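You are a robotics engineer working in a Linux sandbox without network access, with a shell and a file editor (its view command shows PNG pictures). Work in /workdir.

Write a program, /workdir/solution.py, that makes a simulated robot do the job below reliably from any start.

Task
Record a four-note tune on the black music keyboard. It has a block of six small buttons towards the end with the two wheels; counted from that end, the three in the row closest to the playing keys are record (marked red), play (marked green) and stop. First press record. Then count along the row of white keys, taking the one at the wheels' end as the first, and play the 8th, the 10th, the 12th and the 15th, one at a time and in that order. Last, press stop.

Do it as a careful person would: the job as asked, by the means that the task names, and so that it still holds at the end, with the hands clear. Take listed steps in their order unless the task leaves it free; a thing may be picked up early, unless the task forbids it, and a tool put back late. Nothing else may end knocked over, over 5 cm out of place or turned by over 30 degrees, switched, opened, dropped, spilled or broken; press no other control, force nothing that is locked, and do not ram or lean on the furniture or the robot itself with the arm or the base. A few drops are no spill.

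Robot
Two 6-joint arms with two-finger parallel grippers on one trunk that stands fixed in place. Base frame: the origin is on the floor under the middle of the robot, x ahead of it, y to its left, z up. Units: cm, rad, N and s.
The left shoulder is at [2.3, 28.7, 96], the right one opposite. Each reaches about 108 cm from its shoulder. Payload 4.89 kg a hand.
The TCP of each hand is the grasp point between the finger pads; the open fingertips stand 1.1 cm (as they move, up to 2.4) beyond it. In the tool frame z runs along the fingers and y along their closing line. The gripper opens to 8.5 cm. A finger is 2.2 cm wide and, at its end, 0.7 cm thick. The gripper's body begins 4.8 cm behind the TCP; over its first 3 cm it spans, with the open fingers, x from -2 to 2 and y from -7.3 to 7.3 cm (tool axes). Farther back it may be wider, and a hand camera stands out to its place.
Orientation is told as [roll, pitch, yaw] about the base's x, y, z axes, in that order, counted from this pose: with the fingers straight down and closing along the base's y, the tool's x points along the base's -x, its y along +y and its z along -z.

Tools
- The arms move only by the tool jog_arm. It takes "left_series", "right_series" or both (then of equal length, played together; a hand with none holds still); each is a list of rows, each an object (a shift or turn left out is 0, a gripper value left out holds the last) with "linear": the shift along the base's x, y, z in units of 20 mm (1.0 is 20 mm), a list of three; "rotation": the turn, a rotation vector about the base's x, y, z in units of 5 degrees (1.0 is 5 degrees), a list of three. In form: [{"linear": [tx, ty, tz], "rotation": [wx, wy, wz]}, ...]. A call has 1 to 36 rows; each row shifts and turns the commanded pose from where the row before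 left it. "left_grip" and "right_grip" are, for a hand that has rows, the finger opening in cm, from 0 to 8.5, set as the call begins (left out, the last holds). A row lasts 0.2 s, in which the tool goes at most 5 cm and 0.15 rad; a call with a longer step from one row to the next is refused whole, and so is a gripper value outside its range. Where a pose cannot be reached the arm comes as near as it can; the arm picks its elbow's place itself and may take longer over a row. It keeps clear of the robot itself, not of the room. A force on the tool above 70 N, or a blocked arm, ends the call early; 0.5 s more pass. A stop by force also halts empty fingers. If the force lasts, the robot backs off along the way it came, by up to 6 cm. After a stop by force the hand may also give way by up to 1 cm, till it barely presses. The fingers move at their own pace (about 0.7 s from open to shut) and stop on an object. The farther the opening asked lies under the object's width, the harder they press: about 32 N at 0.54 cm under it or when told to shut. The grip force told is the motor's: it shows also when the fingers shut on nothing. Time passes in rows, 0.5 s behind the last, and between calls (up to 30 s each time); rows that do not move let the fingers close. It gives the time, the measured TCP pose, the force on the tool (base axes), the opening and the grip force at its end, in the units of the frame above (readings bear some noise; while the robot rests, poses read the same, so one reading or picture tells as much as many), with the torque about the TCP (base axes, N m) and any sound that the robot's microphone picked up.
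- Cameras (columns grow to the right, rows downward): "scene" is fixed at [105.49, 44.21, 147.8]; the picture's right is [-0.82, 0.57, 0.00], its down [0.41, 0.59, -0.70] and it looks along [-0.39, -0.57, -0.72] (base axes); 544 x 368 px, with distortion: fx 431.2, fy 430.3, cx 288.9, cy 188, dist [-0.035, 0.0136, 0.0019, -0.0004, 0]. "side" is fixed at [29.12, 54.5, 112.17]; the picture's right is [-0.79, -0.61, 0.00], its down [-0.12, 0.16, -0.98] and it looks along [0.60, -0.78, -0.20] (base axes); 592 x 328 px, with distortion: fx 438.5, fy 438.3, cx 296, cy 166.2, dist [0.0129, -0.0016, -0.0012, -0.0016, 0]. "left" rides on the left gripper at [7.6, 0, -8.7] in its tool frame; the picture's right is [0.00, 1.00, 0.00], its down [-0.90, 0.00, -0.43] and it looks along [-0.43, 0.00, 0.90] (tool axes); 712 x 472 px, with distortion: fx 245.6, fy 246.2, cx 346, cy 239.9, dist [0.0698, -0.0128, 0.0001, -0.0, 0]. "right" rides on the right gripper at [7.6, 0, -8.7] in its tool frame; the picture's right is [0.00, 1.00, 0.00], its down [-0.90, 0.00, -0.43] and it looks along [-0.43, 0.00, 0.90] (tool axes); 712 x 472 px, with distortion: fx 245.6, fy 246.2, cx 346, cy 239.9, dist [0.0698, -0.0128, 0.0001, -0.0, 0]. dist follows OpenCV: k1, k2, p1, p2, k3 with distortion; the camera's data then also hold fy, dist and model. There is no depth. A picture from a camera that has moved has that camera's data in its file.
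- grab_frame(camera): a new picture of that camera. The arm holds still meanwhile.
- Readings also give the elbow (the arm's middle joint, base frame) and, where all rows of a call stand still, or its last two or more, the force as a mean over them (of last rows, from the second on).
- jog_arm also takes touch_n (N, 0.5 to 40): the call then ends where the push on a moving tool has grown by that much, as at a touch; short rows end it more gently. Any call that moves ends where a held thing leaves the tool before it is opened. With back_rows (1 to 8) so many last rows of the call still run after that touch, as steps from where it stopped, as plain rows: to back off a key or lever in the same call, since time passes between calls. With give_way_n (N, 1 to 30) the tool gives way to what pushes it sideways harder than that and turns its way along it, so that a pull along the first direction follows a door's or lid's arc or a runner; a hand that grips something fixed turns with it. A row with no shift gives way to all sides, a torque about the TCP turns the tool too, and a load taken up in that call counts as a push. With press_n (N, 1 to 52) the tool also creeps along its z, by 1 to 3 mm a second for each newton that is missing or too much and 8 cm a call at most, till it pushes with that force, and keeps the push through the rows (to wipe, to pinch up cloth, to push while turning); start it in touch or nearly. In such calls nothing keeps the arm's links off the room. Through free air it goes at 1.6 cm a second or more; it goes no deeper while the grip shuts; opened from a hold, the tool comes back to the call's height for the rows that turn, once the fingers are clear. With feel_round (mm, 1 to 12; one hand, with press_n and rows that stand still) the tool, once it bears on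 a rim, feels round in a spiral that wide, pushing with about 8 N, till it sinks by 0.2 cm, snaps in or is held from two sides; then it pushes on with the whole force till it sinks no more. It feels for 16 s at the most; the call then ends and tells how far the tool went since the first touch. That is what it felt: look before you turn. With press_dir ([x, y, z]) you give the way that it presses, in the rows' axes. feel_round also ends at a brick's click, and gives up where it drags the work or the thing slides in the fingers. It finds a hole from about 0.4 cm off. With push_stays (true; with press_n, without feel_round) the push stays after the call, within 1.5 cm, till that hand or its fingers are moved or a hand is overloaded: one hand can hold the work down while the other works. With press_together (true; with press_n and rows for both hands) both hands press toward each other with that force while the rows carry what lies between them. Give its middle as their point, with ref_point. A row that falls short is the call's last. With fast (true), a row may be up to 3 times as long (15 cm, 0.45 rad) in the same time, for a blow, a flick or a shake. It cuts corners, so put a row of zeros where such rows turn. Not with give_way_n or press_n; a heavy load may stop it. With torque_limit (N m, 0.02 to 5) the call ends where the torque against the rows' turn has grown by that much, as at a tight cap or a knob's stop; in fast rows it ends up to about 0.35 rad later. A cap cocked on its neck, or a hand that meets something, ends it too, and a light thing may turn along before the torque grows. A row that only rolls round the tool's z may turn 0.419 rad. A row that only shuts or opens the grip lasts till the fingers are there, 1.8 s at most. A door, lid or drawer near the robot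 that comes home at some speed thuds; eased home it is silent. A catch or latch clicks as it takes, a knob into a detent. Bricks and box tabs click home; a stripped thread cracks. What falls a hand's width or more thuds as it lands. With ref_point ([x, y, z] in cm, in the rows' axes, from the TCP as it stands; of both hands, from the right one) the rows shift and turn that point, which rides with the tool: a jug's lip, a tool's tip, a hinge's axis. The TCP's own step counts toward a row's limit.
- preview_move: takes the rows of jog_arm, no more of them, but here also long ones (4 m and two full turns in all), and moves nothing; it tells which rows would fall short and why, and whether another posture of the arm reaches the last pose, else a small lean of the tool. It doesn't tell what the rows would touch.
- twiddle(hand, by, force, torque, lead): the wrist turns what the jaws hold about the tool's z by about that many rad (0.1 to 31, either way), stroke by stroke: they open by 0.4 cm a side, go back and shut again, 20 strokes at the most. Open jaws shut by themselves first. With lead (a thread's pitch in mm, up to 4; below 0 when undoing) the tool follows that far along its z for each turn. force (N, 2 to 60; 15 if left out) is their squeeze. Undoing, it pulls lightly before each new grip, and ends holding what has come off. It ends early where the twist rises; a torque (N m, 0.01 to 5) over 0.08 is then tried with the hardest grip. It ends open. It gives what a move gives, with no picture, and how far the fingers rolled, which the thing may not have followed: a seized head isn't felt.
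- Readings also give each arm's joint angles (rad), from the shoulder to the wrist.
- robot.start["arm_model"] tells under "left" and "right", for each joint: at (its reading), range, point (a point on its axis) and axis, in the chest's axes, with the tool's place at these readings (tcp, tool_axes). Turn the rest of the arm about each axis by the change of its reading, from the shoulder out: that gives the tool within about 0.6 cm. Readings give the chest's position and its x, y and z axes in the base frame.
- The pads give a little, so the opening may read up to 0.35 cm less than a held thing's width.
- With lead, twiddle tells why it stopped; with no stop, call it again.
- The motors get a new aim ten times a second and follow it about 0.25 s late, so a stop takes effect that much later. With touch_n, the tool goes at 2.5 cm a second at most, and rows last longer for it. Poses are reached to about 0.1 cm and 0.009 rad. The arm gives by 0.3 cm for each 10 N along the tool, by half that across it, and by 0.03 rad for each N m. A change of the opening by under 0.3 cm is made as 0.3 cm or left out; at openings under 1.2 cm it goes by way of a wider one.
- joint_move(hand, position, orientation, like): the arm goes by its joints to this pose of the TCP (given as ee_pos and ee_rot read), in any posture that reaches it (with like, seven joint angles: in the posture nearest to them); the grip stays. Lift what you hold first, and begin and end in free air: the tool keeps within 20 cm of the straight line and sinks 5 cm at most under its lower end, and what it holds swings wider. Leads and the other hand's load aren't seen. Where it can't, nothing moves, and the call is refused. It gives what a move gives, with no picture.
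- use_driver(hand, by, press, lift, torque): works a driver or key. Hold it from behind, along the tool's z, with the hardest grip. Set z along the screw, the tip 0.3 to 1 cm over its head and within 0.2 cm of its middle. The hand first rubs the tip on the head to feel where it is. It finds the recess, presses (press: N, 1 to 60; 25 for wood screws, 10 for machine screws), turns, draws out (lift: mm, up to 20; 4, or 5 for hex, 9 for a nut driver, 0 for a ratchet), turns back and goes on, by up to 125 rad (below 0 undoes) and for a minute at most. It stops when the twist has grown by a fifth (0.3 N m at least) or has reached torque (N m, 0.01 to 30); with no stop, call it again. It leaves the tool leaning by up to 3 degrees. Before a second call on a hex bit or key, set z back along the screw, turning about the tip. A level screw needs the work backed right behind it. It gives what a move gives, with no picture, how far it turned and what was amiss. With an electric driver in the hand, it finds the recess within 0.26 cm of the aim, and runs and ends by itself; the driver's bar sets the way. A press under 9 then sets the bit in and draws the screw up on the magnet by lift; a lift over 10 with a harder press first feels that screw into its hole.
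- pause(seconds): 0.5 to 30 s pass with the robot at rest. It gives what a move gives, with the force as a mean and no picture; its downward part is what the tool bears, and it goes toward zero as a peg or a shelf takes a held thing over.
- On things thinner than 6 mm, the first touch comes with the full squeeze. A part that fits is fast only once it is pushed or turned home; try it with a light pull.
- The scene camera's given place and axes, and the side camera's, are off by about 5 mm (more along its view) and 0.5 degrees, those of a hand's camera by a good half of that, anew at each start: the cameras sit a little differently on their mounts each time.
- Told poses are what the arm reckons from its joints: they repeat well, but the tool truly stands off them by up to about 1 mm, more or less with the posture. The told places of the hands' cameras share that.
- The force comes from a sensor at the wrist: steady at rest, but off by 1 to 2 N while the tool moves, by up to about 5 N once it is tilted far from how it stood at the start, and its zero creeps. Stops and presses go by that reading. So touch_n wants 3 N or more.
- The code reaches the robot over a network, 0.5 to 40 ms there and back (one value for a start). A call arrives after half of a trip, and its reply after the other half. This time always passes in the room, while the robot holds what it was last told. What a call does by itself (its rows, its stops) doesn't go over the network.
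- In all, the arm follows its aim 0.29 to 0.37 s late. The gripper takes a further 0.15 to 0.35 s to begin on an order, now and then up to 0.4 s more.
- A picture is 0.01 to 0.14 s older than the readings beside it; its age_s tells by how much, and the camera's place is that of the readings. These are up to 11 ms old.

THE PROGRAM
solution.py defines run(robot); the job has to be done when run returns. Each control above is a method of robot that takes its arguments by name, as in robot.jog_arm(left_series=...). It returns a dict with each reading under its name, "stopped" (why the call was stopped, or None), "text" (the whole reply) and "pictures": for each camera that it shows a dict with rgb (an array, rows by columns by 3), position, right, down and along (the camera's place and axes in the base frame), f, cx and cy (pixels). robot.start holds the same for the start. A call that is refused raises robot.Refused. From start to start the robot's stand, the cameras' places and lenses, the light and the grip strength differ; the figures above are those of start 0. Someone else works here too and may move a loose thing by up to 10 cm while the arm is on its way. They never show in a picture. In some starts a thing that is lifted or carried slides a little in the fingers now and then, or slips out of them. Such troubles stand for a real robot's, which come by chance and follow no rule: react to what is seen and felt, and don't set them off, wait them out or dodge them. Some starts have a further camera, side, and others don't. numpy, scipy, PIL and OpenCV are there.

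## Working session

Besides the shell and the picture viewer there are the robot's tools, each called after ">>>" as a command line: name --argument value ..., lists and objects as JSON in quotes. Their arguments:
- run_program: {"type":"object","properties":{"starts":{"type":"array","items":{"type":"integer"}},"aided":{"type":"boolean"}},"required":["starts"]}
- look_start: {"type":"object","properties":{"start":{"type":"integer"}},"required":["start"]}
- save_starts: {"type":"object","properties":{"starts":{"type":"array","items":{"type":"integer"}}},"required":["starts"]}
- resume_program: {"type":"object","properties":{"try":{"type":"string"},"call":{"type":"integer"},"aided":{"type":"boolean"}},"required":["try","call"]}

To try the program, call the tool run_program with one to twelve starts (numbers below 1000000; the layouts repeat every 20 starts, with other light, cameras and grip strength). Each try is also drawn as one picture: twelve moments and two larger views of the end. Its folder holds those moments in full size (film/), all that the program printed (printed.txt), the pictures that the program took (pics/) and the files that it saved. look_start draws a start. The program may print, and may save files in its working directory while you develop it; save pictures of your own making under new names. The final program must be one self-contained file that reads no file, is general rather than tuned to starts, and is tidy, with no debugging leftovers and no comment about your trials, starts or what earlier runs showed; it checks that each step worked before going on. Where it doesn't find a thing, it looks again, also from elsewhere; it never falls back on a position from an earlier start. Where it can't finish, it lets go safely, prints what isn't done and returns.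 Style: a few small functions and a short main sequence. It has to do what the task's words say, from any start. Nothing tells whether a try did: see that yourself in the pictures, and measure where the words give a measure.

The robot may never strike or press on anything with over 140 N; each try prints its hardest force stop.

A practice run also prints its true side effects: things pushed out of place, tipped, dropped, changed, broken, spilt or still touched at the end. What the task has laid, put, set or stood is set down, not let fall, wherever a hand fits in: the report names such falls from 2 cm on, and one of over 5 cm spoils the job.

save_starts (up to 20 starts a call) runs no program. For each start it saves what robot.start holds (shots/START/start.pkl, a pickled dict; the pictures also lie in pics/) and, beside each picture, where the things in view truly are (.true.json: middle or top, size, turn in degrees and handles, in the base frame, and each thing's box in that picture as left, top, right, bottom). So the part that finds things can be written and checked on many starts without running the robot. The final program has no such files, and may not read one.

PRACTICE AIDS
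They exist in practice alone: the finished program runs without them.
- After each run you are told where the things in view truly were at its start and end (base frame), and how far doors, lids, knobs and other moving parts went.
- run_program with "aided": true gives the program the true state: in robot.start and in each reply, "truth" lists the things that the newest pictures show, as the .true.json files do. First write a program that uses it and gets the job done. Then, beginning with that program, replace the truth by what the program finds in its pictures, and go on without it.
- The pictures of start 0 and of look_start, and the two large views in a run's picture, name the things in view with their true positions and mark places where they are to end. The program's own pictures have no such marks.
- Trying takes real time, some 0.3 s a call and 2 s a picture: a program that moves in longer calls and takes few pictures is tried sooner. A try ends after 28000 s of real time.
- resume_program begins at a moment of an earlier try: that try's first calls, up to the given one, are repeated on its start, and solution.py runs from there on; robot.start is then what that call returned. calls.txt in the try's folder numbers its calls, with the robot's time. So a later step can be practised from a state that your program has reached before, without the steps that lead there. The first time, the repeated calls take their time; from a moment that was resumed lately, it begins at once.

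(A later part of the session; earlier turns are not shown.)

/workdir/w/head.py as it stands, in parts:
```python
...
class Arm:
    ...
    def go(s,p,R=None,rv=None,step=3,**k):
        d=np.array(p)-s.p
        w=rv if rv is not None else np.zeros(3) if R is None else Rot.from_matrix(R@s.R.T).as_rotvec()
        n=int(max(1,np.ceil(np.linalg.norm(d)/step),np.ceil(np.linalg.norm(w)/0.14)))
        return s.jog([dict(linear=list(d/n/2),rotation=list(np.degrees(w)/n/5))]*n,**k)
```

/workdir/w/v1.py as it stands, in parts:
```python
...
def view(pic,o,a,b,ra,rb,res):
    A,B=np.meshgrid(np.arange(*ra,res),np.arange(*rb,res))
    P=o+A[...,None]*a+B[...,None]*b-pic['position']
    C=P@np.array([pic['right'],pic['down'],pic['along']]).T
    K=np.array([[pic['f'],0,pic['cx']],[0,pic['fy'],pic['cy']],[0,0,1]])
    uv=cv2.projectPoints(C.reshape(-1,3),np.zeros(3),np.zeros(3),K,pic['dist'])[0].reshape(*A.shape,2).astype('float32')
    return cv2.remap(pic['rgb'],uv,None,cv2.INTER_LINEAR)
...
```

```bash
cd /workdir && cat > solution.py <<'E'
"""Records a four-note tune on the music keyboard: record, four white keys, stop.

The shut left gripper is the pressing finger. It leans forward with its camera on top,
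which gives it the reach for the panel and lets the camera see what it presses.
Lengths are in cm, angles in degrees.
"""
from collections import namedtuple

import cv2
import numpy as np
from scipy import ndimage
from scipy.spatial.transform import Rotation

TUNE = (8, 10, 12, 15)          # white keys, counted from the wheels' end

# A keyboard with full-size keys.
PITCH = 2.35                    # from one white key to the next
BLACK_KEYS = (0.9, 2.1, 3.85, 5.0, 6.15)    # their middles within an octave, in white keys
PLAY_AT = 3.1                   # a white key is pressed this far in front of the black ones
PANEL_RISE = 2.0                # rough height of the panel over the white keys

# The hand; points are in the tool frame.
LEAN = 40
TURN = 8                        # a turn to the left keeps the wrist off its joint limit
PRESSING_EDGE = np.array([-1.1, 0, 2.35])
PAD_BACKING = np.array([0.5, 0, 1.8])       # end of the pads' dark backing, on the camera's side
BACKING_WIDTH = 2.7
HOVER = 2.0
STROKE, STROKE_ROWS = 4.0, 12   # brisk, since a slowly pushed key can sound twice
PRESS_FORCES = (5, 5, 8)        # N, one for each attempt at a step

UP = np.array([0, 0, 1.0])
FINGERS_DOWN = np.diag([-1.0, 1, -1])
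IDLE_HAND_PLACE = (48, -45, 108)
READY_PLACE = (56, 12, 110)
LOOKOUTS = ((65, 10, 106), (60, -8, 112), (58, 24, 112))

# corner: on the white keys' top, where the first one begins, in line with the black keys' fronts
Keys = namedtuple("Keys", "corner along back")


class NotDone(Exception):
    """A step could not be carried out."""


class NotSeen(NotDone):
    """A picture does not show what is looked for."""


def hand_axes(heading, lean):
    """Tool axes with the camera on the far side and the fingers leaning towards the heading."""
    return Rotation.from_euler("ZYZ", [heading, -lean, 180], degrees=True).as_matrix() @ FINGERS_DOWN


def heading_of(keys):
    return np.degrees(np.arctan2(keys.back[1], keys.back[0]))


def spot_on(keys, along, back, up=0.0):
    return keys.corner + along * keys.along + back * keys.back + up * UP


# ---------------------------------------------------------------- moving

class Hand:
    """One arm with its camera; keeps the latest readings."""

    def __init__(self, robot, side):
        self.robot, self.side, self.reading = robot, side, robot.start
        self.camera_shift = np.zeros(3)     # correction of the camera's place, tool frame

    @property
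    def place(self):
        return np.array(self.reading[f"{self.side}_ee_pos"])

    @property
    def axes(self):
        return Rotation.from_euler("xyz", self.reading[f"{self.side}_ee_rot"]).as_matrix() @ FINGERS_DOWN

    def jog(self, shift, turn, rows, **options):
        row = {"linear": list(shift / rows / 2), "rotation": list(np.degrees(turn) / rows / 5)}
        self.reading = self.robot.jog_arm(**{f"{self.side}_series": [row] * rows}, **options)

    def move(self, place, axes, **options):
        shift, turn = place - self.place, Rotation.from_matrix(axes @ self.axes.T).as_rotvec()
        rows = int(max(np.linalg.norm(shift) / 3, np.linalg.norm(turn) / 0.14)) + 1
        self.jog(shift, turn, rows, **options)
        if self.reading["stopped"] or np.linalg.norm(place - self.place) > 0.6:
            raise NotDone(f"the {self.side} hand did not get to {np.round(place, 1)}")

    def point_at(self, spot, heading):
        """Brings the fingers' lowest edge to the spot, leaning towards the heading."""
        axes = hand_axes(heading, LEAN)
        self.move(spot - axes @ PRESSING_EDGE, axes)

    def lift(self):
        self.jog(5 * UP, np.zeros(3), 2)

    def tap(self, force):
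        """Pushes down until the fingers bear on something and lifts them; tells if it clicked."""
        self.jog(-STROKE * UP, np.zeros(3), STROKE_ROWS, touch_n=force)
        clicked = "click" in str(self.reading.get("heard"))
        DEBUG['tap'] = (clicked, self.place + self.axes @ PRESSING_EDGE, self.reading["left_wrist_force"], bool(self.reading["stopped"]))
        self.lift()
        return clicked

    def look(self):
        picture = self.robot.grab_frame(camera=self.side)["pictures"][self.side]
        return prepared(picture, self.axes @ self.camera_shift)


# ---------------------------------------------------------------- seeing

def prepared(picture, shift):
    """The picture without lens distortion, with its camera's place and projection."""
    lens = np.array([[picture["f"], 0, picture["cx"]],
                     [0, picture.get("fy", picture["f"]), picture["cy"]], [0, 0, 1]])
    rgb = cv2.undistort(np.float32(picture["rgb"]), lens, np.float32(picture.get("dist", np.zeros(5))))
    axes = np.array([picture["right"], picture["down"], picture["along"]])
    return {"rgb": rgb, "grey": rgb.mean(axis=2), "eye": picture["position"] + shift,
            "axes": axes, "projection": lens @ axes}


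def flat_view(picture, plane, columns, rows, cell, layer="grey"):
    """The picture as seen square on to a plane (origin, column axis, row axis), within two ranges."""
    origin, across, down = plane
    first = origin + columns[0] * across + rows[0] * down - picture["eye"]
    warp = picture["projection"] @ np.column_stack([across * cell, down * cell, first])
    size = [round((high - low) / cell) + 1 for low, high in (columns, rows)]
    return cv2.warpPerspective(picture[layer], warp, size, flags=cv2.INTER_LINEAR | cv2.WARP_INVERSE_MAP)


def best_match(view, pattern):
    """The best correlation of the pattern in the view, and its column and row."""
    grain = 2 * (np.indices(view.shape).sum(axis=0) % 2)        # keeps blank areas from matching
    scores = cv2.matchTemplate(np.float32(view + grain), np.float32(pattern), cv2.TM_CCOEFF_NORMED)
    _, score, _, where = cv2.minMaxLoc(scores)
    return score, np.array(where)


def key_pattern(columns, rows, cell):
    """Plan of the keys' brightness, within two ranges from their corner."""
    along, back = np.meshgrid(np.arange(*columns, cell), np.arange(*rows, cell))
    black = np.abs(along[..., None] / PITCH % 7 - BLACK_KEYS).min(axis=2) < 0.3
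    return (along > 0) * np.where(back < 0, 1.0, 0.7 * (back < 9) * ~black)


def match_keys(picture, depths, headings, cell):
    """The score and place of the key pattern's best fit, over depths below the camera and headings."""
    pattern, fits = key_pattern((-6, 16 * PITCH), (-5, 13), cell), []
    for depth in depths:
        for heading in np.radians(headings):
            back = np.array([np.cos(heading), np.sin(heading), 0])
            plane = Keys(picture["eye"] - depth * UP, np.cross(back, UP), back)
            score, where = best_match(flat_view(picture, plane, (-55, 55), (-10, 55), cell), pattern)
            corner = spot_on(plane, *(where * cell + (-55, -10) - (-6, -5)))
            fits.append((score, plane._replace(corner=corner)))
    return max(fits, key=lambda fit: fit[0])


def measure_gaps(picture, keys, middle, reach, rows):
    """Spacing of the dark gaps between white keys round a middle, and their shift from where they belong."""
    profile = flat_view(picture, keys, (middle - reach, middle + reach), rows, 0.02).mean(axis=0)
    darkness = (ndimage.grey_closing(profile, 35) - profile) * np.hanning(len(profile))
    spacings = PITCH * np.linspace(0.92, 1.08, 321)
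    waves = np.exp(2j * np.pi * np.linspace(-reach, reach, len(profile)) / spacings[:, None]) @ darkness
    best = np.argmax(np.abs(waves))
    DEBUG['gaps'] = abs(waves[best]) / darkness.sum()
    if abs(waves[best]) <= 0.4 * darkness.sum():
        raise NotSeen("the gaps between the white keys do not show")
    return spacings[best], np.angle(waves[best] * np.exp(2j * np.pi * middle / PITCH)) / (2 * np.pi) * PITCH


def find_keys(picture):
    """Finds the row of keys by its pattern; the gaps then give its exact place and height."""
    _, keys = match_keys(picture, np.geomspace(18, 55, 26), np.arange(-30, 31, 3), 0.5)
    depth = (picture["eye"] - keys.corner)[2]
    score, keys = match_keys(picture, depth * np.linspace(0.96, 1.04, 5),
                             heading_of(keys) + np.arange(-3, 3.1, 0.5), 0.2)
    DEBUG['score'] = score
    if score < 0.7:
        raise NotSeen("the row of keys does not show")
    spacing, shift = measure_gaps(picture, keys, 8 * PITCH, 7.5 * PITCH, (-4, -1))
    DEBUG['fit'] = (spacing, shift)
    corner = spot_on(keys, 8 * PITCH + shift - 8 * spacing, 0)
    keys = keys._replace(corner=picture["eye"] + (corner - picture["eye"]) * PITCH / spacing)
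    shades = [flat_view(picture, keys, ((n - 0.8) * PITCH, (n - 0.2) * PITCH), (-4, -1), 0.1).mean()
              for n in range(max(TUNE) + 1)]
    DEBUG['shades'] = (shades[0], min(shades[1:]))
    if min(shades[1:]) <= 2 * shades[0]:
        raise NotSeen("the white keys cannot be counted from the row's end")
    return keys


def key_offset(picture, keys, middle):
    """How far along the row a key, seen from close by, lies from its expected middle."""
    view = flat_view(picture, keys, (middle - 7.6, middle + 7.6), (-2.2, 5.8), 0.1)
    score, _ = best_match(view, key_pattern((middle - 7, middle + 7), (-1.4, 5), 0.1))
    _, shift = measure_gaps(picture, keys, middle, 3 * PITCH, (-1.6, -0.4))
    DEBUG['near'] = (score, shift)
    if score < 0.6 or abs(shift) > 0.6:
        raise NotSeen("the key is not under the fingers")
    return shift


def find_buttons(picture, keys):
    """The labels of record (red) and stop (the next after the green one), on the panel's rough plane."""
    cell, panel = 0.05, keys._replace(corner=spot_on(keys, -5, 11, PANEL_RISE))
    rgb = flat_view(picture, panel, (0, 30), (0, 10), cell, "rgb")
    r, g, b = np.moveaxis(cv2.GaussianBlur(rgb, None, 0.5 / cell), 2, 0)
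    red, green = r - np.maximum(g, b), g - np.maximum(r, b)
    record, play = (np.array(cv2.minMaxLoc(tint)[3]) * cell for tint in (red, green))
    DEBUG['tint'] = (red.max(), green.max())
    along, back = play - record
    if min(red.max(), green.max()) < 2 or not 2.5 < along < 5.5 or abs(back) > 1:
        raise NotSeen("the red and the green button do not show")
    record, play = (label_middle(picture, panel, spot_on(panel, *mark)) for mark in (record, play))
    return {"record": record, "stop": label_middle(picture, panel, 2 * play - record)}


def label_middle(picture, panel, spot):
    """The middle of the lettering on the button at a spot."""
    for _ in range(3):
        panel = panel._replace(corner=spot)
        patch = flat_view(picture, panel, (-1.5, 1.5), (-0.8, 0.8), 0.05, "rgb").max(axis=2)
        ink = np.maximum(patch - 1.2 * np.percentile(patch, 40) - 3, 0)
        if not ink.any():
            raise NotSeen("a button's label does not show")
        row, column = ndimage.center_of_mass(ink)
        spot = spot_on(panel, column * 0.05 - 1.5, row * 0.05 - 0.8)
    return spot


def crossing(*sights):
    """The point where lines of sight (eye, point seen) meet."""
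    eyes, seen = np.array(sights).swapaxes(0, 1)
    across = [np.eye(3) - np.outer(way, way) / (way @ way) for way in seen - eyes]
    point = np.linalg.solve(sum(across), sum(a @ eye for a, eye in zip(across, eyes)))
    miss = max(np.linalg.norm(a @ (point - eye)) for a, eye in zip(across, eyes))
    DEBUG['miss'] = (miss, np.linalg.norm(point - seen[-1]))
    if miss > 0.5 or np.linalg.norm(point - seen[-1]) > 1.5:
        raise NotSeen("two views of the button disagree")
    return point


def finger_error(picture, backing):
    """How far the dark fingers, seen against white keys, appear from where the arm says they are."""
    cell, (right, down, _) = 0.02, picture["axes"]
    across, behind = np.meshgrid(np.arange(-2.2, 2.21, cell), np.arange(-0.7, 1.3, cell))
    outline = (np.abs(across) > BACKING_WIDTH / 2 + 0.15 * behind) | (behind < 0)
    pattern = np.where(np.abs(across) < 0.7, 0.4, outline)      # the pads between have no fixed shade
    view = flat_view(picture, (backing, right, down), (-3.7, 3.7), (-2.2, 2.8), cell)
    score, where = best_match(cv2.morphologyEx(view, cv2.MORPH_CLOSE, np.ones((1, 15))), pattern)
    DEBUG['finger'] = (score, *(where * cell - 1.5))
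    if score < 0.6:
        raise NotSeen("the fingertips do not show against the keys")
    return (where * cell - 1.5) @ [right, down]


def display_changed(before, after, keys):
    """Whether the lit lettering on the panel behind the knobs differs between two like views."""
    old, new = (cv2.GaussianBlur(flat_view(picture, keys, (28, 52), (19, 23), 0.1), None, 2)
                for picture in (before, after))
    old, new = old / old.max(), new / new.max()
    slack = np.ones((5, 5))
    change = max((old - cv2.dilate(new, slack)).max(), (new - cv2.dilate(old, slack)).max())
    DEBUG['change'] = change
    return change > 0.2


# ---------------------------------------------------------------- the steps

def get_ready(robot, hand):
    """Parks the right hand; shuts the left one and turns its camera to the far side."""
    idle = Hand(robot, "right")
    idle.move(IDLE_HAND_PLACE, FINGERS_DOWN)
    hand.move(READY_PLACE, FINGERS_DOWN, left_grip=0)
    hand.move(READY_PLACE, hand_axes(TURN, 0))
    if hand.reading["left_opening"] > 0.5:
        raise NotDone("the fingers did not shut")


def overview(hand, keys):
    """Takes a picture of the row's end, the buttons and the display, with the hand well clear."""
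    hand.point_at(spot_on(keys, 9 * PITCH, -9, 9.5), heading_of(keys))
    return hand.look()


def search(hand):
    """Looks for the keyboard from one high place after another; gives its overview and its keys."""
    for place in LOOKOUTS:
        hand.move(place, hand_axes(TURN, LEAN))
        try:
            picture = overview(hand, find_keys(hand.look()))
            return picture, find_keys(picture)
        except NotSeen as trouble:
            print(f"Looking from elsewhere: {trouble}.")
    raise NotDone("the keyboard was not found")


def calibrate(hand, keys):
    """Lines the camera up with the fingertips, which it sees best over white keys."""
    for number in TUNE:
        hand.point_at(spot_on(keys, (number - 0.5) * PITCH, -PLAY_AT, HOVER + 0.5), heading_of(keys))
        try:
            hand.camera_shift -= finger_error(hand.look(), hand.place + hand.axes @ PAD_BACKING) @ hand.axes
            return
        except NotSeen as trouble:
            print(f"Looking from elsewhere: {trouble}.")
    raise NotDone("the camera could not be lined up with the fingers")


def hover_over_key(hand, keys, number):
    middle = (number - 0.5) * PITCH
    hand.point_at(spot_on(keys, middle, -PLAY_AT, HOVER), heading_of(keys))
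    middle += key_offset(hand.look(), keys, middle)
    hand.point_at(spot_on(keys, middle, -PLAY_AT, HOVER), heading_of(keys))


def hover_over_button(hand, keys, name, far_view):
    from_afar = find_buttons(far_view, keys)[name]
    hand.point_at(from_afar - 6 * keys.back + 6 * UP, heading_of(keys) + TURN)
    near_view = hand.look()
    button = crossing((far_view["eye"], from_afar), (near_view["eye"], find_buttons(near_view, keys)[name]))
    hand.point_at(button + HOVER * UP, heading_of(keys) + TURN)


def press(hand, keys, step):
    """Presses a button (by name) or a white key (by number) once; gives the keys as last seen."""
    view = overview(hand, keys)
    for force in PRESS_FORCES:
        try:
            keys = find_keys(view)
            if step in TUNE:
                hover_over_key(hand, keys, step)
            else:
                hover_over_button(hand, keys, step, view)
        except NotSeen as trouble:
            print(f"Looking again: {trouble}.")
            hand.lift()
            view, keys = search(hand)
            continue
        clicked = hand.tap(force)
        before, view = view, overview(hand, keys)
        display_changed(before, view, keys); report(step)
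        if clicked or display_changed(before, view, keys):
            return keys
    raise NotDone("neither a click nor the display told of a press")


def run(robot):
    hand, steps = Hand(robot, "left"), ["record", *TUNE, "stop"]
    try:
        get_ready(robot, hand)
        _, keys = search(hand)
        calibrate(hand, keys)
        while steps:
            keys = press(hand, keys, steps[0])
            steps.pop(0)
        print("The tune is recorded.")
    except (NotDone, robot.Refused) as trouble:
        print(f"Not pressed: {steps}, because {trouble}.")
        hand.lift()


DEBUG = {}
def report(step):
    def f(v):
        if isinstance(v,(tuple,list,np.ndarray)): return '('+' '.join(f(x) for x in v)+')'
        return f'{float(v):.2f}'.rstrip('0').rstrip('.')
    with open('dbg.txt','a') as o: print(step,*[k+f(v) for k,v in DEBUG.items()],file=o)
    DEBUG.clear()
E
python - <<'E'
import sys,glob,pickle,time,numpy as np,cv2
sys.path.insert(0,'.')
import solution as S
from scipy.spatial.transform import Rotation
np.set_printoptions(precision=2,suppress=True,linewidth=200)
views=[]
for f in sorted(glob.glob('runs/006_*/log.pkl')):
    log,T=pickle.load(open(f,'rb'));print(f)
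    H=lambda n:np.array(T[n]['handles'][0])
    ax=lambda r:Rotation.from_euler('xyz',r['left_ee_rot']).as_matrix()@S.FINGERS_DOWN
    t,p,r=log[4]
    sh=-S.finger_error(S.prepared(p,0),r['left_ee_pos']+ax(r)@S.PAD_BACKING)@ax(r)
    print(' finger',np.array(S.DEBUG['finger']))
    P=[(t,S.prepared(p,ax(r)@sh)) for t,p,r in log]
    k=S.find_keys(P[1][1]);print(' ',S.spot_on(k,7.5*2.35,-2.9)-H('C3 piano key'))
    b0=S.find_buttons(P[1][1],k)
    for i,n in((2,'record'),(12,'stop')):
        b1=S.find_buttons(P[i][1],k)
        x=S.crossing((P[1][1]['eye'],b0[n]),(P[i][1]['eye'],b1[n]))
        print(' ',n,x-H(f'keyboard {n} button'),np.array(S.DEBUG['miss']))
    o=[]
    for (t,p),n in zip([x for x in P if x[0].startswith('hover')],S.TUNE):
        row=[]
        for d in (0,1,2,3,4,-1,-2):
            try:S.key_offset(p,k,(n-.5+d)*2.35)
            except S.NotSeen:pass
            row.append(S.DEBUG['near'][0])
        o.append(row)
    print(np.array(o)[:,0],np.array(o)[:,1:].max(1))
    ov=[p for t,p in P if t=='over'];c=[]
    for a,b in zip(ov,ov[1:]): S.display_changed(a,b,k);c.append(S.DEBUG['change'])
    print('  change',np.array(c))
    views.append(np.vstack([S.flat_view(p,k,(28,52),(19,23),.1)[::-1] for p in ov]))
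cv2.imwrite('w/a.png',np.uint8(np.hstack(views)))
E
```

```text
runs/006_start1/log.pkl
 finger [ 0.91 -0.52  0.14]
  [ 0.14 -0.02  0.23]
  record [-0.01  0.26  0.38] [0.07 0.08]
  stop [0.04 0.14 0.27] [0.03 0.17]
[0.82 0.84 0.83 0.83] [0.83 0.85 0.85 0.84]
  change [0.91 0.92 0.25 0.19 0.33 0.74]
runs/006_start14/log.pkl
 finger [ 0.85 -0.2   0.34]
  [ 0.11 -0.17 -0.46]
  record [ 0.2   0.19 -0.6 ] [0.02 0.36]
  stop [ 0.13 -0.04 -0.53] [0.02 0.28]
[0.81 0.82 0.81 0.81] [0.82 0.82 0.83 0.82]
  change [0.92 0.92 0.18 0.17 0.54 0.71]
runs/006_start3/log.pkl
 finger [ 0.91  0.16 -0.24]
  [ 0.   -0.08  0.1 ]
  record [0.22 0.16 0.05] [0.08 0.3 ]
  stop [0.07 0.   0.12] [0.1  0.23]
[0.81 0.82 0.78 0.82] [0.82 0.83 0.81 0.82]
  change [0.93 0.94 0.1  0.33 0.37 0.8 ]
runs/006_start4/log.pkl
 finger [0.9  0.2  0.14]
  [ 0.19 -0.04 -0.07]
  record [ 0.15  0.2  -0.12] [0.03 0.27]
  stop [ 0.04  0.04 -0.03] [0.04 0.18]
[0.82 0.83 0.83 0.83] [0.83 0.84 0.84 0.84]
  change [0.94 0.94 0.14 0.15 0.37 0.81]
runs/006_start8/log.pkl
 finger [ 0.9  -0.1  -0.34]
  [ 0.09  0.05 -0.01]
  record [-0.13  0.32  0.19] [0.14 0.14]
  stop [-0.01  0.24  0.03] [0.06 0.17]
[0.82 0.8  0.82 0.83] [0.83 0.81 0.84 0.83]
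  change [0.91 0.89 0.26 0.14 0.27 0.69]
runs/006_start9/log.pkl
 finger [ 0.87  0.16 -0.16]
  [ 0.23  0.   -0.35]
  record [ 0.14  0.31 -0.4 ] [0.03 0.27]
  stop [ 0.11  0.14 -0.33] [0.01 0.2 ]
[0.81 0.82 0.82 0.78] [0.82 0.83 0.83 0.79]
  change [0.86 0.88 0.23 0.26 0.28 0.74]
```

View /workdir/w/a.png

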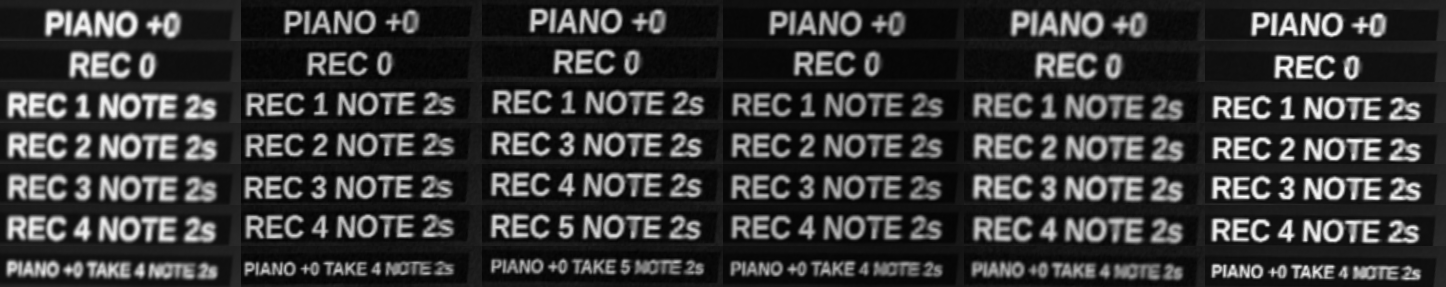

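```bash
cd /workdir && python - <<'E'
s=open('solution.py').read()
a=s.index('def display_changed');b=s.index('# ---------------------------------------------------------------- the steps')
s=s[:a]+'''def display_changed(before, after, keys):
    """Whether the lit lettering on the panel behind the knobs differs between two like views."""
    old, new = (cv2.GaussianBlur(flat_view(picture, keys, (26, 53), (18.5, 23.5), 0.05), None, 3)
                for picture in (before, after))
    old = old[10:-10, 10:-10]
    _, (column, row) = best_match(new, old)
    new = new[row:row + old.shape[0], column:column + old.shape[1]]
    DEBUG['change'] = np.abs(old / old.max() - new / new.max()).max()
    return np.abs(old / old.max() - new / new.max()).max() > 0.3


'''+s[b:]
a=s.index('def search(hand)');b=s.index('def calibrate')
s=s[:a]+'''def search(hand):
    """Looks for the keys from one high place after another, and confirms them from nearer."""
    for place in LOOKOUTS:
        hand.move(place, hand_axes(TURN, LEAN))
        try:
            return find_keys(overview(hand, find_keys(hand.look())))
        except NotSeen as trouble:
            print(f"Looking from elsewhere: {trouble}.")
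    raise NotDone("the keyboard was not found")


'''+s[b:]
a=s.index('def press(hand');b=s.index('def run(robot)')
s=s[:a]+'''def press(hand, keys, step):
    """Presses a button (by name) or a white key (by number) once; gives the keys as last seen."""
    for force in PRESS_FORCES:
        try:
            before = overview(hand, keys)
            keys = find_keys(before)
            if step in TUNE:
                hover_over_key(hand, keys, step)
            else:
                hover_over_button(hand, keys, step, before)
        except NotSeen as trouble:
            print(f"Looking again: {trouble}.")
            hand.lift()
            keys = search(hand)
            continue
        clicked = hand.tap(force)
        if display_changed(before, overview(hand, keys), keys) or clicked:
            report(step)
            return keys
        report(step)
    raise NotDone(f"step {step} failed {len(PRESS_FORCES)} times")


'''+s[b:]
s=s.replace("_, keys = search(hand)","keys = search(hand)")
open('solution.py','w').write(s)
E
python - <<'E'
import sys,glob,pickle,time,numpy as np,cv2
sys.path.insert(0,'/workdir')
import solution as S
from scipy.spatial.transform import Rotation
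np.set_printoptions(precision=2,suppress=True,linewidth=200)
for f in sorted(glob.glob('/workdir/runs/006_*/log.pkl')):
    log,T=pickle.load(open(f,'rb'))
    ax=lambda r:Rotation.from_euler('xyz',r['left_ee_rot']).as_matrix()@S.FINGERS_DOWN
    t,p,r=log[4]
    sh=-S.finger_error(S.prepared(p,0),r['left_ee_pos']+ax(r)@S.PAD_BACKING)@ax(r)
    P=[(t,S.prepared(p,ax(r)@sh)) for t,p,r in log]
    k=S.find_keys(P[1][1])
    o=[]
    for (t,p),n in zip([x for x in P if x[0].startswith('hover')],S.TUNE):
        row=[]
        for d in (0,1,2,3,4,-1,-2,-3,-4):
            try:S.key_offset(p,k._replace(corner=S.spot_on(k,d*2.35,0)),(n-.5-d)*2.35)
            except S.NotSeen:pass
            row.append(S.DEBUG['near'][0])
        o.append(row)
    print(np.array(o).min(0)[0],np.array(o).max(0)[1:])
    ov=[p for t,p in P if t=='over'];c=[]
    for a,b in zip(ov,ov[1:]): S.display_changed(a,b,k);c.append(S.DEBUG['change'])
    print('  change',np.array(c))
E
```

```text
0.8201441168785095 [0.6  0.31 0.72 0.73 0.47 0.49 0.73 0.72]
  change [0.92 0.93 0.52 0.51 0.58 0.79]
0.8058042526245117 [0.57 0.31 0.7  0.71 0.43 0.47 0.71 0.7 ]
  change [0.92 0.93 0.62 0.67 0.7  0.92]
0.7842008471488953 [0.6  0.35 0.69 0.72 0.44 0.51 0.72 0.69]
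  change [0.95 0.95 0.65 0.69 0.7  0.9 ]
0.8216245770454407 [0.6  0.32 0.7  0.74 0.44 0.48 0.74 0.7 ]
  change [0.95 0.95 0.57 0.61 0.64 0.91]
0.8030639290809631 [0.59 0.31 0.69 0.73 0.45 0.48 0.73 0.69]
  change [0.92 0.91 0.52 0.57 0.61 0.88]
0.7807893753051758 [0.58 0.3  0.69 0.71 0.43 0.46 0.71 0.69]
  change [0.89 0.9  0.6  0.71 0.66 0.89]
```

```bash
cd /workdir && python - <<'E'
s=open('solution.py').read()
a=s.index('def key_offset');b=s.index('def find_buttons')
s=s[:a]+'''def key_offset(picture, keys, middle):
    """How far along the row a key, seen from close by, lies from its expected middle."""
    view = flat_view(picture, keys, (middle - 17, middle + 17), (-2.2, 5.8), 0.1)
    score, (column, row) = best_match(view, key_pattern((middle - 7, middle + 7), (-1.4, 5), 0.1))
    DEBUG['near'] = (score, column * 0.1 - 10, row * 0.1 - 0.8)
    if score < 0.6 or abs(column * 0.1 - 10) > 0.8:
        raise NotSeen("the key is not under the fingers")
    DEBUG['shift'] = measure_gaps(picture, keys, middle, 3 * PITCH, (-1.6, -0.4))[1]
    return measure_gaps(picture, keys, middle, 3 * PITCH, (-1.6, -0.4))[1]


'''+s[b:]
open('solution.py','w').write(s)
E
cat > w/chk.py <<'E'
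"""contact sheet of the last picture's display for the given runs"""
import sys,glob,numpy as np,cv2,os
out=[]
for d in sorted(sum([glob.glob(f'/workdir/runs/{a}_*') for a in sys.argv[1:]],[])):
    f=sorted(glob.glob(d+'/pics/*left.png'))
    im=cv2.imread(f[-1])[0:100,150:700].copy()
    cv2.putText(im,os.path.basename(d),(2,14),0,.5,(0,255,255),1);out.append(im)
while len(out)%2: out.append(out[0]*0)
cv2.imwrite('/workdir/w/c.png',np.vstack([np.hstack(out[i:i+2]) for i in range(0,len(out),2)]))
E
```

```text
(no output)
```

>>> run_program --starts '[100]'

```text
start 100: the program ran to its end; ended at 86 s after 63 calls; force stops 0; side effects: none; picture: runs/009_start100/film.png
truly, at the start (base frame, cm): keyboard record button middle [100.7, 9.4, 81.2], slid to -0.0 (shut 0.0, open 0.2); C3 piano key middle [87.0, -1.9, 79.2], turned to -0.0 degrees (shut 0.0, open 3.0); E3 piano key middle [86.9, -7.1, 79.2], turned to -0.0 degrees (shut 0.0, open 3.0); G3 piano key middle [86.6, -11.5, 79.2], turned to -0.0 degrees (shut 0.0, open 3.0); C4 piano key middle [86.5, -18.4, 79.2], turned to -0.0 degrees (shut 0.0, open 3.0); keyboard stop button middle [100.5, 1.4, 81.2], slid to -0.0 (shut 0.0, open 0.2); travel mug lid middle [81.9, 38.4, 100.5], turned -90.0 degrees; travel mug middle [80.3, 40.0, 86.0], turned -90.0 degrees; scroll wheel middle [73.3, -23.7, 76.6], turned to -0.0 degrees (shut 0.0, open 360.0); menu mouse button middle [73.7, -25.0, 76.4], slid to -0.0 (shut 0.0, open 0.1); computer mouse middle [70.4, -23.8, 76.3], turned -89.0 degrees; main mouse button middle [73.7, -22.4, 76.3], slid to -0.0 (shut 0.0, open 0.1); chequered mouse pad middle [73.4, -27.8, 75.1], turned -91.0 degrees; control key middle [67.4,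 11.4, 75.6], slid to -0.0 (shut 0.0, open 0.1); caps key middle [70.9, 10.8, 75.8], slid to -0.0 (shut 0.0, open 0.1); tab key middle [72.7, 11.0, 75.9], slid to -0.0 (shut 0.0, open 0.1)
truly, at the end (base frame, cm): keyboard record button middle [100.7, 9.4, 81.2], slid to -0.0 (shut 0.0, open 0.2); C3 piano key middle [87.0, -1.9, 79.2], turned to -0.0 degrees (shut 0.0, open 3.0); E3 piano key middle [86.9, -7.1, 79.2], turned to -0.0 degrees (shut 0.0, open 3.0); G3 piano key middle [86.6, -11.5, 79.2], turned to -0.0 degrees (shut 0.0, open 3.0); C4 piano key middle [86.5, -18.4, 79.2], turned to -0.0 degrees (shut 0.0, open 3.0); keyboard stop button middle [100.5, 1.4, 81.2], slid to -0.0 (shut 0.0, open 0.2); function nine key middle [75.9, -5.9, 76.1], slid to -0.0 (shut 0.0, open 0.1); function eight key middle [76.0, -4.1, 76.1], slid to -0.0 (shut 0.0, open 0.1); nine key middle [74.1, -5.4, 76.0], slid to -0.0 (shut 0.0, open 0.1); function ten key middle [75.9, -7.8, 76.1], slid to -0.0 (shut 0.0, open 0.1); function seven key middle [76.0, -2.2, 76.1], slid to -0.0 (shut 0.0, open 0.1); eight key middle [74.2, -3.5, 76.0], slid to -0.0 (shut 0.0, open 0.1); zero key middle [74.1, -7.3, 76.0], slid to -0.0 (shut 0.0, open 0.1); seven key middle [74.2, -1.7, 76.0], slid to -0.0 (shut 0.0, open 0.1); function eleven key middle [75.8, -9.7, 76.1], slid to -0.0 (shut 0.0, open 0.1); letter i key middle [72.4, -4.4, 75.9], slid to -0.0 (shut 0.0, open 0.1)
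truly, parts that move: keyboard record button slides from 0 (shut) to 2 (open) mm: -0 at the start, -0 to 1.4 on the way, -0 at the end; C3 piano key turns from 0 (shut) to 3 (open) degrees: -0 at the start, -0 to 2.8 on the way, -0 at the end; E3 piano key turns from 0 (shut) to 3 (open) degrees: -0 at the start, -0 to 2.8 on the way, -0 at the end; G3 piano key turns from 0 (shut) to 3 (open) degrees: -0 at the start, -0 to 2.8 on the way, -0 at the end; C4 piano key turns from 0 (shut) to 3 (open) degrees: -0 at the start, -0 to 2.8 on the way, -0 at the end; keyboard stop button slides from 0 (shut) to 2 (open) mm: -0 at the start, -0 to 1.4 on the way, -0 at the end; scroll wheel turns from 0 (shut) to 360 (open) degrees: -0 at the start, -0 to -0 on the way, -0 at the end; menu mouse button slides from 0 (shut) to 1 (open) mm: -0 at the start, -0 to -0 on the way, -0 at the end
The tune is recorded.
```

```bash
cd /workdir && cat runs/009_start100/dbg.txt; ls runs/009_start100/pics | tail -4
```

```text
record score0.85 gaps0.95 fit(2.35 0.08) shades(17.95 184.86) finger(0.91 -0.4 0.14) tint(39.72 13.75) miss(0.01 0.13) tap(1 (100.75 9.71 81.4) (1.3 0.5 2.2) 1) change0.91
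8 score0.87 gaps0.83 fit(2.35 0.14) shades(19.29 191.36) near(0.79 -0.1 -0.1) shift0.07 tap(1 (82.76 -2.05 78.86) (1.4 1.9 2.1) 1) change0.9
10 score0.85 gaps0.86 fit(2.35 0.09) shades(17.2 179.76) near(0.77 0.1 -0.2) shift0.12 tap(1 (82.63 -6.85 78.85) (1.9 0.9 2.2) 1) change0.63
12 score0.86 gaps0.85 fit(2.34 0.02) shades(16.74 179.66) near(0.8 0.1 -0.2) shift0.16 tap(1 (82.59 -11.52 78.86) (1.6 1.3 1.9) 1) change0.69
15 score0.87 gaps0.87 fit(2.35 0.14) shades(19.02 190.65) near(0.82 0 0) shift0.15 tap(1 (82.18 -18.63 78.83) (1.9 0.9 2.1) 1) change0.61
stop score0.87 gaps0.95 fit(2.35 0.09) shades(21.88 210.68) tint(36.08 15.07) miss(0.02 0.17) tap(1 (100.5 1.41 81.37) (1 1 2.4) 1) change0.89
070_left.json
070_left.png
077_left.json
077_left.png
```

View /workdir/runs/009_start100/film.png

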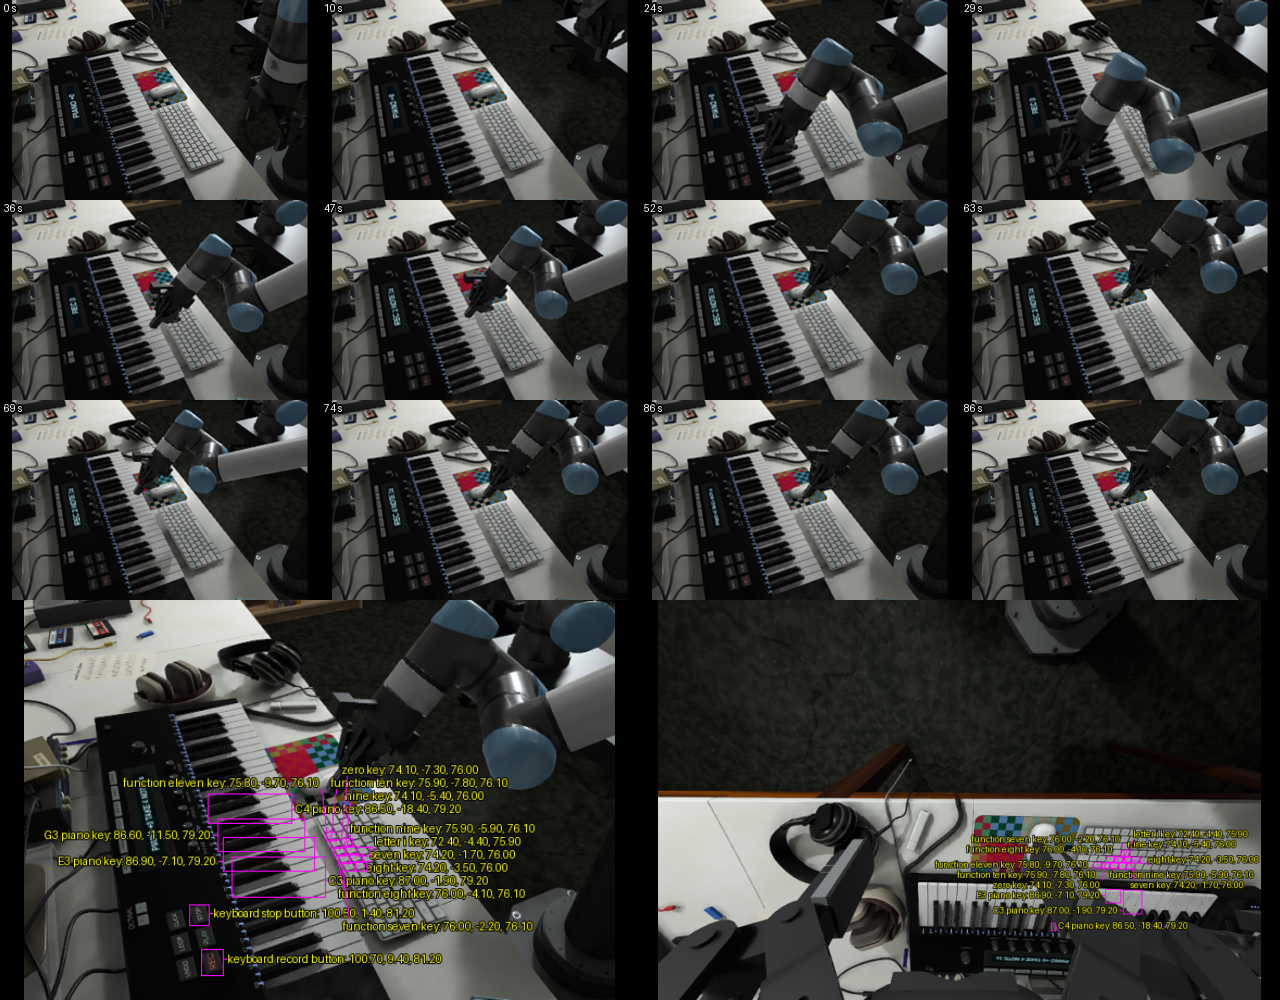

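```bash
cd /workdir && cp solution.py w/dev.py && cat >> solution.py <<'E'


def tap_b(hand, force):
    down = {"linear": [0, 0, -STROKE / STROKE_ROWS / 2]}
    up = {"linear": [0, 0, 1.25]}
    hand.reading = hand.robot.jog_arm(left_series=[down] * STROKE_ROWS + [up] * 2, touch_n=force, back_rows=2)
    return "click" in str(hand.reading.get("heard"))


def run(robot):
    rng = np.random.default_rng(int(robot.start['left_ee_pos'][0] * 100))
    hand = Hand(robot, "left")
    get_ready(robot, hand)
    keys = search(hand)
    calibrate(hand, keys)
    keys = press(hand, keys, "record")
    strips = []
    prev = overview(hand, keys)
    hand.point_at(spot_on(keys, 20, -3, 5), heading_of(keys))
    display_changed(prev, overview(hand, keys), keys); print('nochange', round(float(DEBUG['change']), 2))
    for variant in 'AB' * 2:
        clicks = 0
        for n in TUNE:
            hover_over_key(hand, keys, n)
            p, R = hand.place, hand.axes
            for i in range(10):
                hand.move(p + rng.uniform(-1, 1, 3) * (0.3, 0.05, 0.4), R)
                clicks += hand.tap(5) if variant == 'A' else tap_b(hand, 5)
            if n == 8 and len(strips) < 2: print(variant, hand.reading['stopped'], hand.reading.get('heard'), round(hand.place[2] - p[2], 1))
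        v = overview(hand, keys)
        strips.append(flat_view(v, keys, (26, 53), (18.5, 23.5), 0.1)[::-1])
        print(variant, clicks, end='; ')
    cv2.imwrite('strips.png', np.uint8(np.vstack(strips)))
E
```

```text
(no output)
```

>>> run_program --starts '[3,8,4]' --aided true

```text
start 3: the program ran to its end; ended at 881 s after 479 calls; force stops 0; side effects: none; picture: runs/010_start3/film.png
truly, at the start (base frame, cm): keyboard record button middle [100.7, 9.4, 81.2], slid to -0.0 (shut 0.0, open 0.2); C3 piano key middle [87.0, -1.9, 79.2], turned to -0.0 degrees (shut 0.0, open 3.0); E3 piano key middle [86.9, -7.1, 79.2], turned to -0.0 degrees (shut 0.0, open 3.0); G3 piano key middle [86.6, -11.5, 79.2], turned to -0.0 degrees (shut 0.0, open 3.0); C4 piano key middle [86.5, -18.4, 79.2], turned to -0.0 degrees (shut 0.0, open 3.0); keyboard stop button middle [100.5, 1.4, 81.2], slid to -0.0 (shut 0.0, open 0.2); end of the coiled cable middle [59.6, -43.3, 75.6], turned -79.0 degrees; control key middle [67.4, 11.4, 75.6], slid to -0.0 (shut 0.0, open 0.1); fn key middle [67.3, 9.3, 75.6], slid to -0.0 (shut 0.0, open 0.1); computer mouse middle [70.4, -23.8, 76.3], turned -89.0 degrees; shift key middle [69.1, 10.4, 75.7], slid to -0.0 (shut 0.0, open 0.1); travel mug lid middle [81.9, 38.4, 100.5], turned -90.0 degrees; menu mouse button middle [73.7, -25.0, 76.4], slid to -0.0 (shut 0.0, open 0.1); caps key middle [70.9, 10.8, 75.8], slid to -0.0 (shut 0.0, open 0.1); chequered mouse pad middle [73.4, -27.8, 75.1], turned -91.0 degrees; scroll wheel middle [73.3, -23.7, 76.6], turned to -0.0 degrees (shut 0.0, open 360.0)
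truly, at the end (base frame, cm): keyboard record button middle [100.7, 9.4, 81.2], slid to -0.0 (shut 0.0, open 0.2); C3 piano key middle [87.0, -1.9, 79.2], turned to -0.0 degrees (shut 0.0, open 3.0); E3 piano key middle [86.9, -7.1, 79.2], turned to -0.0 degrees (shut 0.0, open 3.0); G3 piano key middle [86.6, -11.5, 79.2], turned to -0.0 degrees (shut 0.0, open 3.0); C4 piano key middle [86.5, -18.4, 79.2], turned to -0.0 degrees (shut 0.0, open 3.0); keyboard stop button middle [100.5, 1.4, 81.2], slid to -0.0 (shut 0.0, open 0.2); function nine key middle [75.9, -5.9, 76.1], slid to -0.0 (shut 0.0, open 0.1); function eight key middle [76.0, -4.1, 76.1], slid to -0.0 (shut 0.0, open 0.1); function ten key middle [75.9, -7.8, 76.1], slid to -0.0 (shut 0.0, open 0.1); nine key middle [74.1, -5.4, 76.0], slid to -0.0 (shut 0.0, open 0.1); zero key middle [74.1, -7.3, 76.0], slid to -0.0 (shut 0.0, open 0.1); eight key middle [74.2, -3.5, 76.0], slid to -0.0 (shut 0.0, open 0.1); function seven key middle [76.0, -2.2, 76.1], slid to -0.0 (shut 0.0, open 0.1); function eleven key middle [75.8, -9.7, 76.1], slid to -0.0 (shut 0.0, open 0.1); minus key middle [74.0, -9.2, 76.0], slid to -0.0 (shut 0.0, open 0.1); seven key middle [74.2, -1.7, 76.0], slid to -0.0 (shut 0.0, open 0.1)
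truly, parts that move: keyboard record button slides from 0 (shut) to 2 (open) mm: -0 at the start, -0 to 1.5 on the way, -0 at the end; C3 piano key turns from 0 (shut) to 3 (open) degrees: -0 at the start, -0 to 2.8 on the way, -0 at the end; E3 piano key turns from 0 (shut) to 3 (open) degrees: -0 at the start, -0 to 2.8 on the way, -0 at the end; G3 piano key turns from 0 (shut) to 3 (open) degrees: -0 at the start, -0 to 2.8 on the way, -0 at the end; C4 piano key turns from 0 (shut) to 3 (open) degrees: -0 at the start, -0 to 2.8 on the way, -0 at the end; keyboard stop button slides from 0 (shut) to 2 (open) mm: -0 at the start, -0 to -0 on the way, -0 at the end; control key slides from 0 (shut) to 1 (open) mm: -0 at the start, -0 to -0 on the way, -0 at the end; fn key slides from 0 (shut) to 1 (open) mm: -0 at the start, -0 to -0 on the way, -0 at the end
nochange 0.17
A None None 1.9
A 40; B None click -0.6
B 40; A 40; B 40;

start 8: the program ran to its end; ended at 837 s after 479 calls; force stops 0; side effects: none; picture: runs/010_start8/film.png
truly, at the start (base frame, cm): keyboard record button middle [95.7, 14.4, 81.2], slid to -0.0 (shut 0.0, open 0.2); C3 piano key middle [82.0, 3.1, 79.2], turned to -0.0 degrees (shut 0.0, open 3.0); E3 piano key middle [81.9, -2.0, 79.2], turned to -0.0 degrees (shut 0.0, open 3.0); G3 piano key middle [81.6, -6.5, 79.2], turned to -0.0 degrees (shut 0.0, open 3.0); C4 piano key middle [81.5, -13.4, 79.2], turned to -0.0 degrees (shut 0.0, open 3.0); keyboard stop button middle [95.5, 6.4, 81.2], slid to -0.0 (shut 0.0, open 0.2); travel mug lid middle [76.9, 43.4, 100.5], turned -90.0 degrees; end of the coiled cable middle [54.6, -38.3, 75.6], turned -79.0 degrees; computer mouse middle [65.4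, -18.8, 76.3], turned -89.0 degrees; menu mouse button middle [68.7, -20.0, 76.4], slid to -0.0 (shut 0.0, open 0.1); chequered mouse pad middle [68.4, -22.8, 75.1], turned -91.0 degrees; main mouse button middle [68.7, -17.4, 76.3], slid to -0.0 (shut 0.0, open 0.1); control key middle [62.4, 16.4, 75.6], slid to -0.0 (shut 0.0, open 0.1); travel mug middle [75.3, 45.0, 86.0], turned -90.0 degrees; shift key middle [64.1, 15.4, 75.7], slid to -0.0 (shut 0.0, open 0.1); fn key middle [62.3, 14.3, 75.6], slid to -0.0 (shut 0.0, open 0.1)
truly, at the end (base frame, cm): keyboard record button middle [95.7, 14.4, 81.2], slid to -0.0 (shut 0.0, open 0.2); C3 piano key middle [82.0, 3.1, 79.2], turned to -0.0 degrees (shut 0.0, open 3.0); E3 piano key middle [81.9, -2.1, 79.2], turned to -0.0 degrees (shut 0.0, open 3.0); G3 piano key middle [81.6, -6.5, 79.2], turned to -0.0 degrees (shut 0.0, open 3.0); C4 piano key middle [81.5, -13.4, 79.2], turned to -0.0 degrees (shut 0.0, open 3.0); keyboard stop button middle [95.5, 6.4, 81.2], slid to -0.0 (shut 0.0, open 0.2); function nine key middle [70.9, -0.9, 76.1], slid to -0.0 (shut 0.0, open 0.1); function eight key middle [71.0, 0.9, 76.1], slid to -0.0 (shut 0.0, open 0.1); function ten key middle [70.9, -2.8, 76.1], slid to -0.0 (shut 0.0, open 0.1); nine key middle [69.1, -0.4, 76.0], slid to -0.0 (shut 0.0, open 0.1); function seven key middle [71.0, 2.8, 76.1], slid to -0.0 (shut 0.0, open 0.1); eight key middle [69.2, 1.5, 76.0], slid to -0.0 (shut 0.0, open 0.1); zero key middle [69.1, -2.3, 76.0], slid to -0.0 (shut 0.0, open 0.1); function eleven key middle [70.8, -4.7, 76.1], slid to -0.0 (shut 0.0, open 0.1); seven key middle [69.2, 3.3, 76.0], slid to -0.0 (shut 0.0, open 0.1); letter i key middle [67.4, 0.6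, 75.9], slid to -0.0 (shut 0.0, open 0.1)
truly, parts that move: keyboard record button slides from 0 (shut) to 2 (open) mm: -0 at the start, -0 to 1.5 on the way, -0 at the end; C3 piano key turns from 0 (shut) to 3 (open) degrees: -0 at the start, -0 to 2.8 on the way, -0 at the end; E3 piano key turns from 0 (shut) to 3 (open) degrees: -0 at the start, -0 to 2.8 on the way, -0 at the end; G3 piano key turns from 0 (shut) to 3 (open) degrees: -0 at the start, -0 to 2.8 on the way, -0 at the end; C4 piano key turns from 0 (shut) to 3 (open) degrees: -0 at the start, -0 to 2.8 on the way, -0 at the end; keyboard stop button slides from 0 (shut) to 2 (open) mm: -0 at the start, -0 to -0 on the way, -0 at the end; menu mouse button slides from 0 (shut) to 1 (open) mm: -0 at the start, -0 to -0 on the way, -0 at the end; main mouse button slides from 0 (shut) to 1 (open) mm: -0 at the start, -0 to -0 on the way, -0 at the end
nochange 0.17
A None None 1.9
A 40; B None click -0.4
B 40; A 40; B 40;

start 4: the program ran to its end; ended at 811 s after 479 calls; force stops 0; side effects: none; picture: runs/010_start4/film.png
truly, at the start (base frame, cm): keyboard record button middle [95.7, 19.4, 81.2], slid to -0.0 (shut 0.0, open 0.2); C3 piano key middle [82.0, 8.1, 79.2], turned to -0.0 degrees (shut 0.0, open 3.0); E3 piano key middle [81.9, 3.0, 79.2], turned to -0.0 degrees (shut 0.0, open 3.0); G3 piano key middle [81.6, -1.5, 79.2], turned to -0.0 degrees (shut 0.0, open 3.0); C4 piano key middle [81.5, -8.4, 79.2], turned to -0.0 degrees (shut 0.0, open 3.0); keyboard stop button middle [95.5, 11.4, 81.2], slid to -0.0 (shut 0.0, open 0.2); travel mug lid middle [76.9, 48.4, 100.5], turned -90.0 degrees; travel mug middle [75.3, 50.0, 86.0], turned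 -90.0 degrees; pitch wheel middle [85.8, 34.5, 78.5], turned to 0.0 degrees (shut -35.0, open 35.0); C2 piano key middle [82.5, 24.5, 79.2], turned to -0.0 degrees (shut 0.0, open 3.0); modulation wheel middle [85.7, 30.7, 78.5], turned to 0.0 degrees (shut 0.0, open 70.0); D2 piano key middle [82.4, 22.0, 79.2], turned to -0.0 degrees (shut 0.0, open 3.0); coaster middle [76.9, 48.7, 75.2], turned -94.0 degrees; accent key middle [69.6, 21.5, 76.0], slid to -0.0 (shut 0.0, open 0.1); escape key middle [71.3, 21.2, 76.1], slid to -0.0 (shut 0.0, open 0.1); tab key middle [67.7, 21.0, 75.9], slid to -0.0 (shut 0.0, open 0.1)
truly, at the end (base frame, cm): keyboard record button middle [95.7, 19.4, 81.2], slid to -0.0 (shut 0.0, open 0.2); C3 piano key middle [82.0, 8.1, 79.2], turned to -0.0 degrees (shut 0.0, open 3.0); E3 piano key middle [81.9, 2.9, 79.2], turned to -0.0 degrees (shut 0.0, open 3.0); G3 piano key middle [81.6, -1.5, 79.2], turned to -0.0 degrees (shut 0.0, open 3.0); C4 piano key middle [81.5, -8.4, 79.2], turned to -0.0 degrees (shut 0.0, open 3.0); keyboard stop button middle [95.5, 11.4, 81.2], slid to -0.0 (shut 0.0, open 0.2); function nine key middle [70.9, 4.1, 76.1], slid to -0.0 (shut 0.0, open 0.1); function eight key middle [71.0, 5.9, 76.1], slid to -0.0 (shut 0.0, open 0.1); function ten key middle [70.9, 2.2, 76.1], slid to -0.0 (shut 0.0, open 0.1); nine key middle [69.1, 4.6, 76.0], slid to -0.0 (shut 0.0, open 0.1); eight key middle [69.2, 6.5, 76.0], slid to -0.0 (shut 0.0, open 0.1); zero key middle [69.1, 2.7, 76.0], slid to -0.0 (shut 0.0, open 0.1); function seven key middle [71.0, 7.8, 76.1], slid to -0.0 (shut 0.0, open 0.1); function eleven key middle [70.8, 0.3, 76.1], slid to -0.0 (shut 0.0, open 0.1); seven key middle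 [69.2, 8.3, 76.0], slid to -0.0 (shut 0.0, open 0.1); letter i key middle [67.4, 5.6, 75.9], slid to -0.0 (shut 0.0, open 0.1)
truly, parts that move: keyboard record button slides from 0 (shut) to 2 (open) mm: -0 at the start, -0 to 1.3 on the way, -0 at the end; C3 piano key turns from 0 (shut) to 3 (open) degrees: -0 at the start, -0 to 2.8 on the way, -0 at the end; E3 piano key turns from 0 (shut) to 3 (open) degrees: -0 at the start, -0 to 2.8 on the way, -0 at the end; G3 piano key turns from 0 (shut) to 3 (open) degrees: -0 at the start, -0 to 2.8 on the way, -0 at the end; C4 piano key turns from 0 (shut) to 3 (open) degrees: -0 at the start, -0 to 2.8 on the way, -0 at the end; keyboard stop button slides from 0 (shut) to 2 (open) mm: -0 at the start, -0 to -0 on the way, -0 at the end; pitch wheel turns from -35 (shut) to 35 (open) degrees: 0 at the start, 0 to 0 on the way, 0 at the end; C2 piano key turns from 0 (shut) to 3 (open) degrees: -0 at the start, -0 to -0 on the way, -0 at the end
nochange 0.18
A None None 2.0
A 40; B None click 2.2
B 40; A 40; B 40;
```

```bash
cd /workdir && cp w/dev.py solution.py && python -c "
import cv2,glob,numpy as np
cv2.imwrite('w/a.png',np.hstack([cv2.imread(f) for f in sorted(glob.glob('runs/010_*/strips.png'))]))"
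```

```text
(no output)
```

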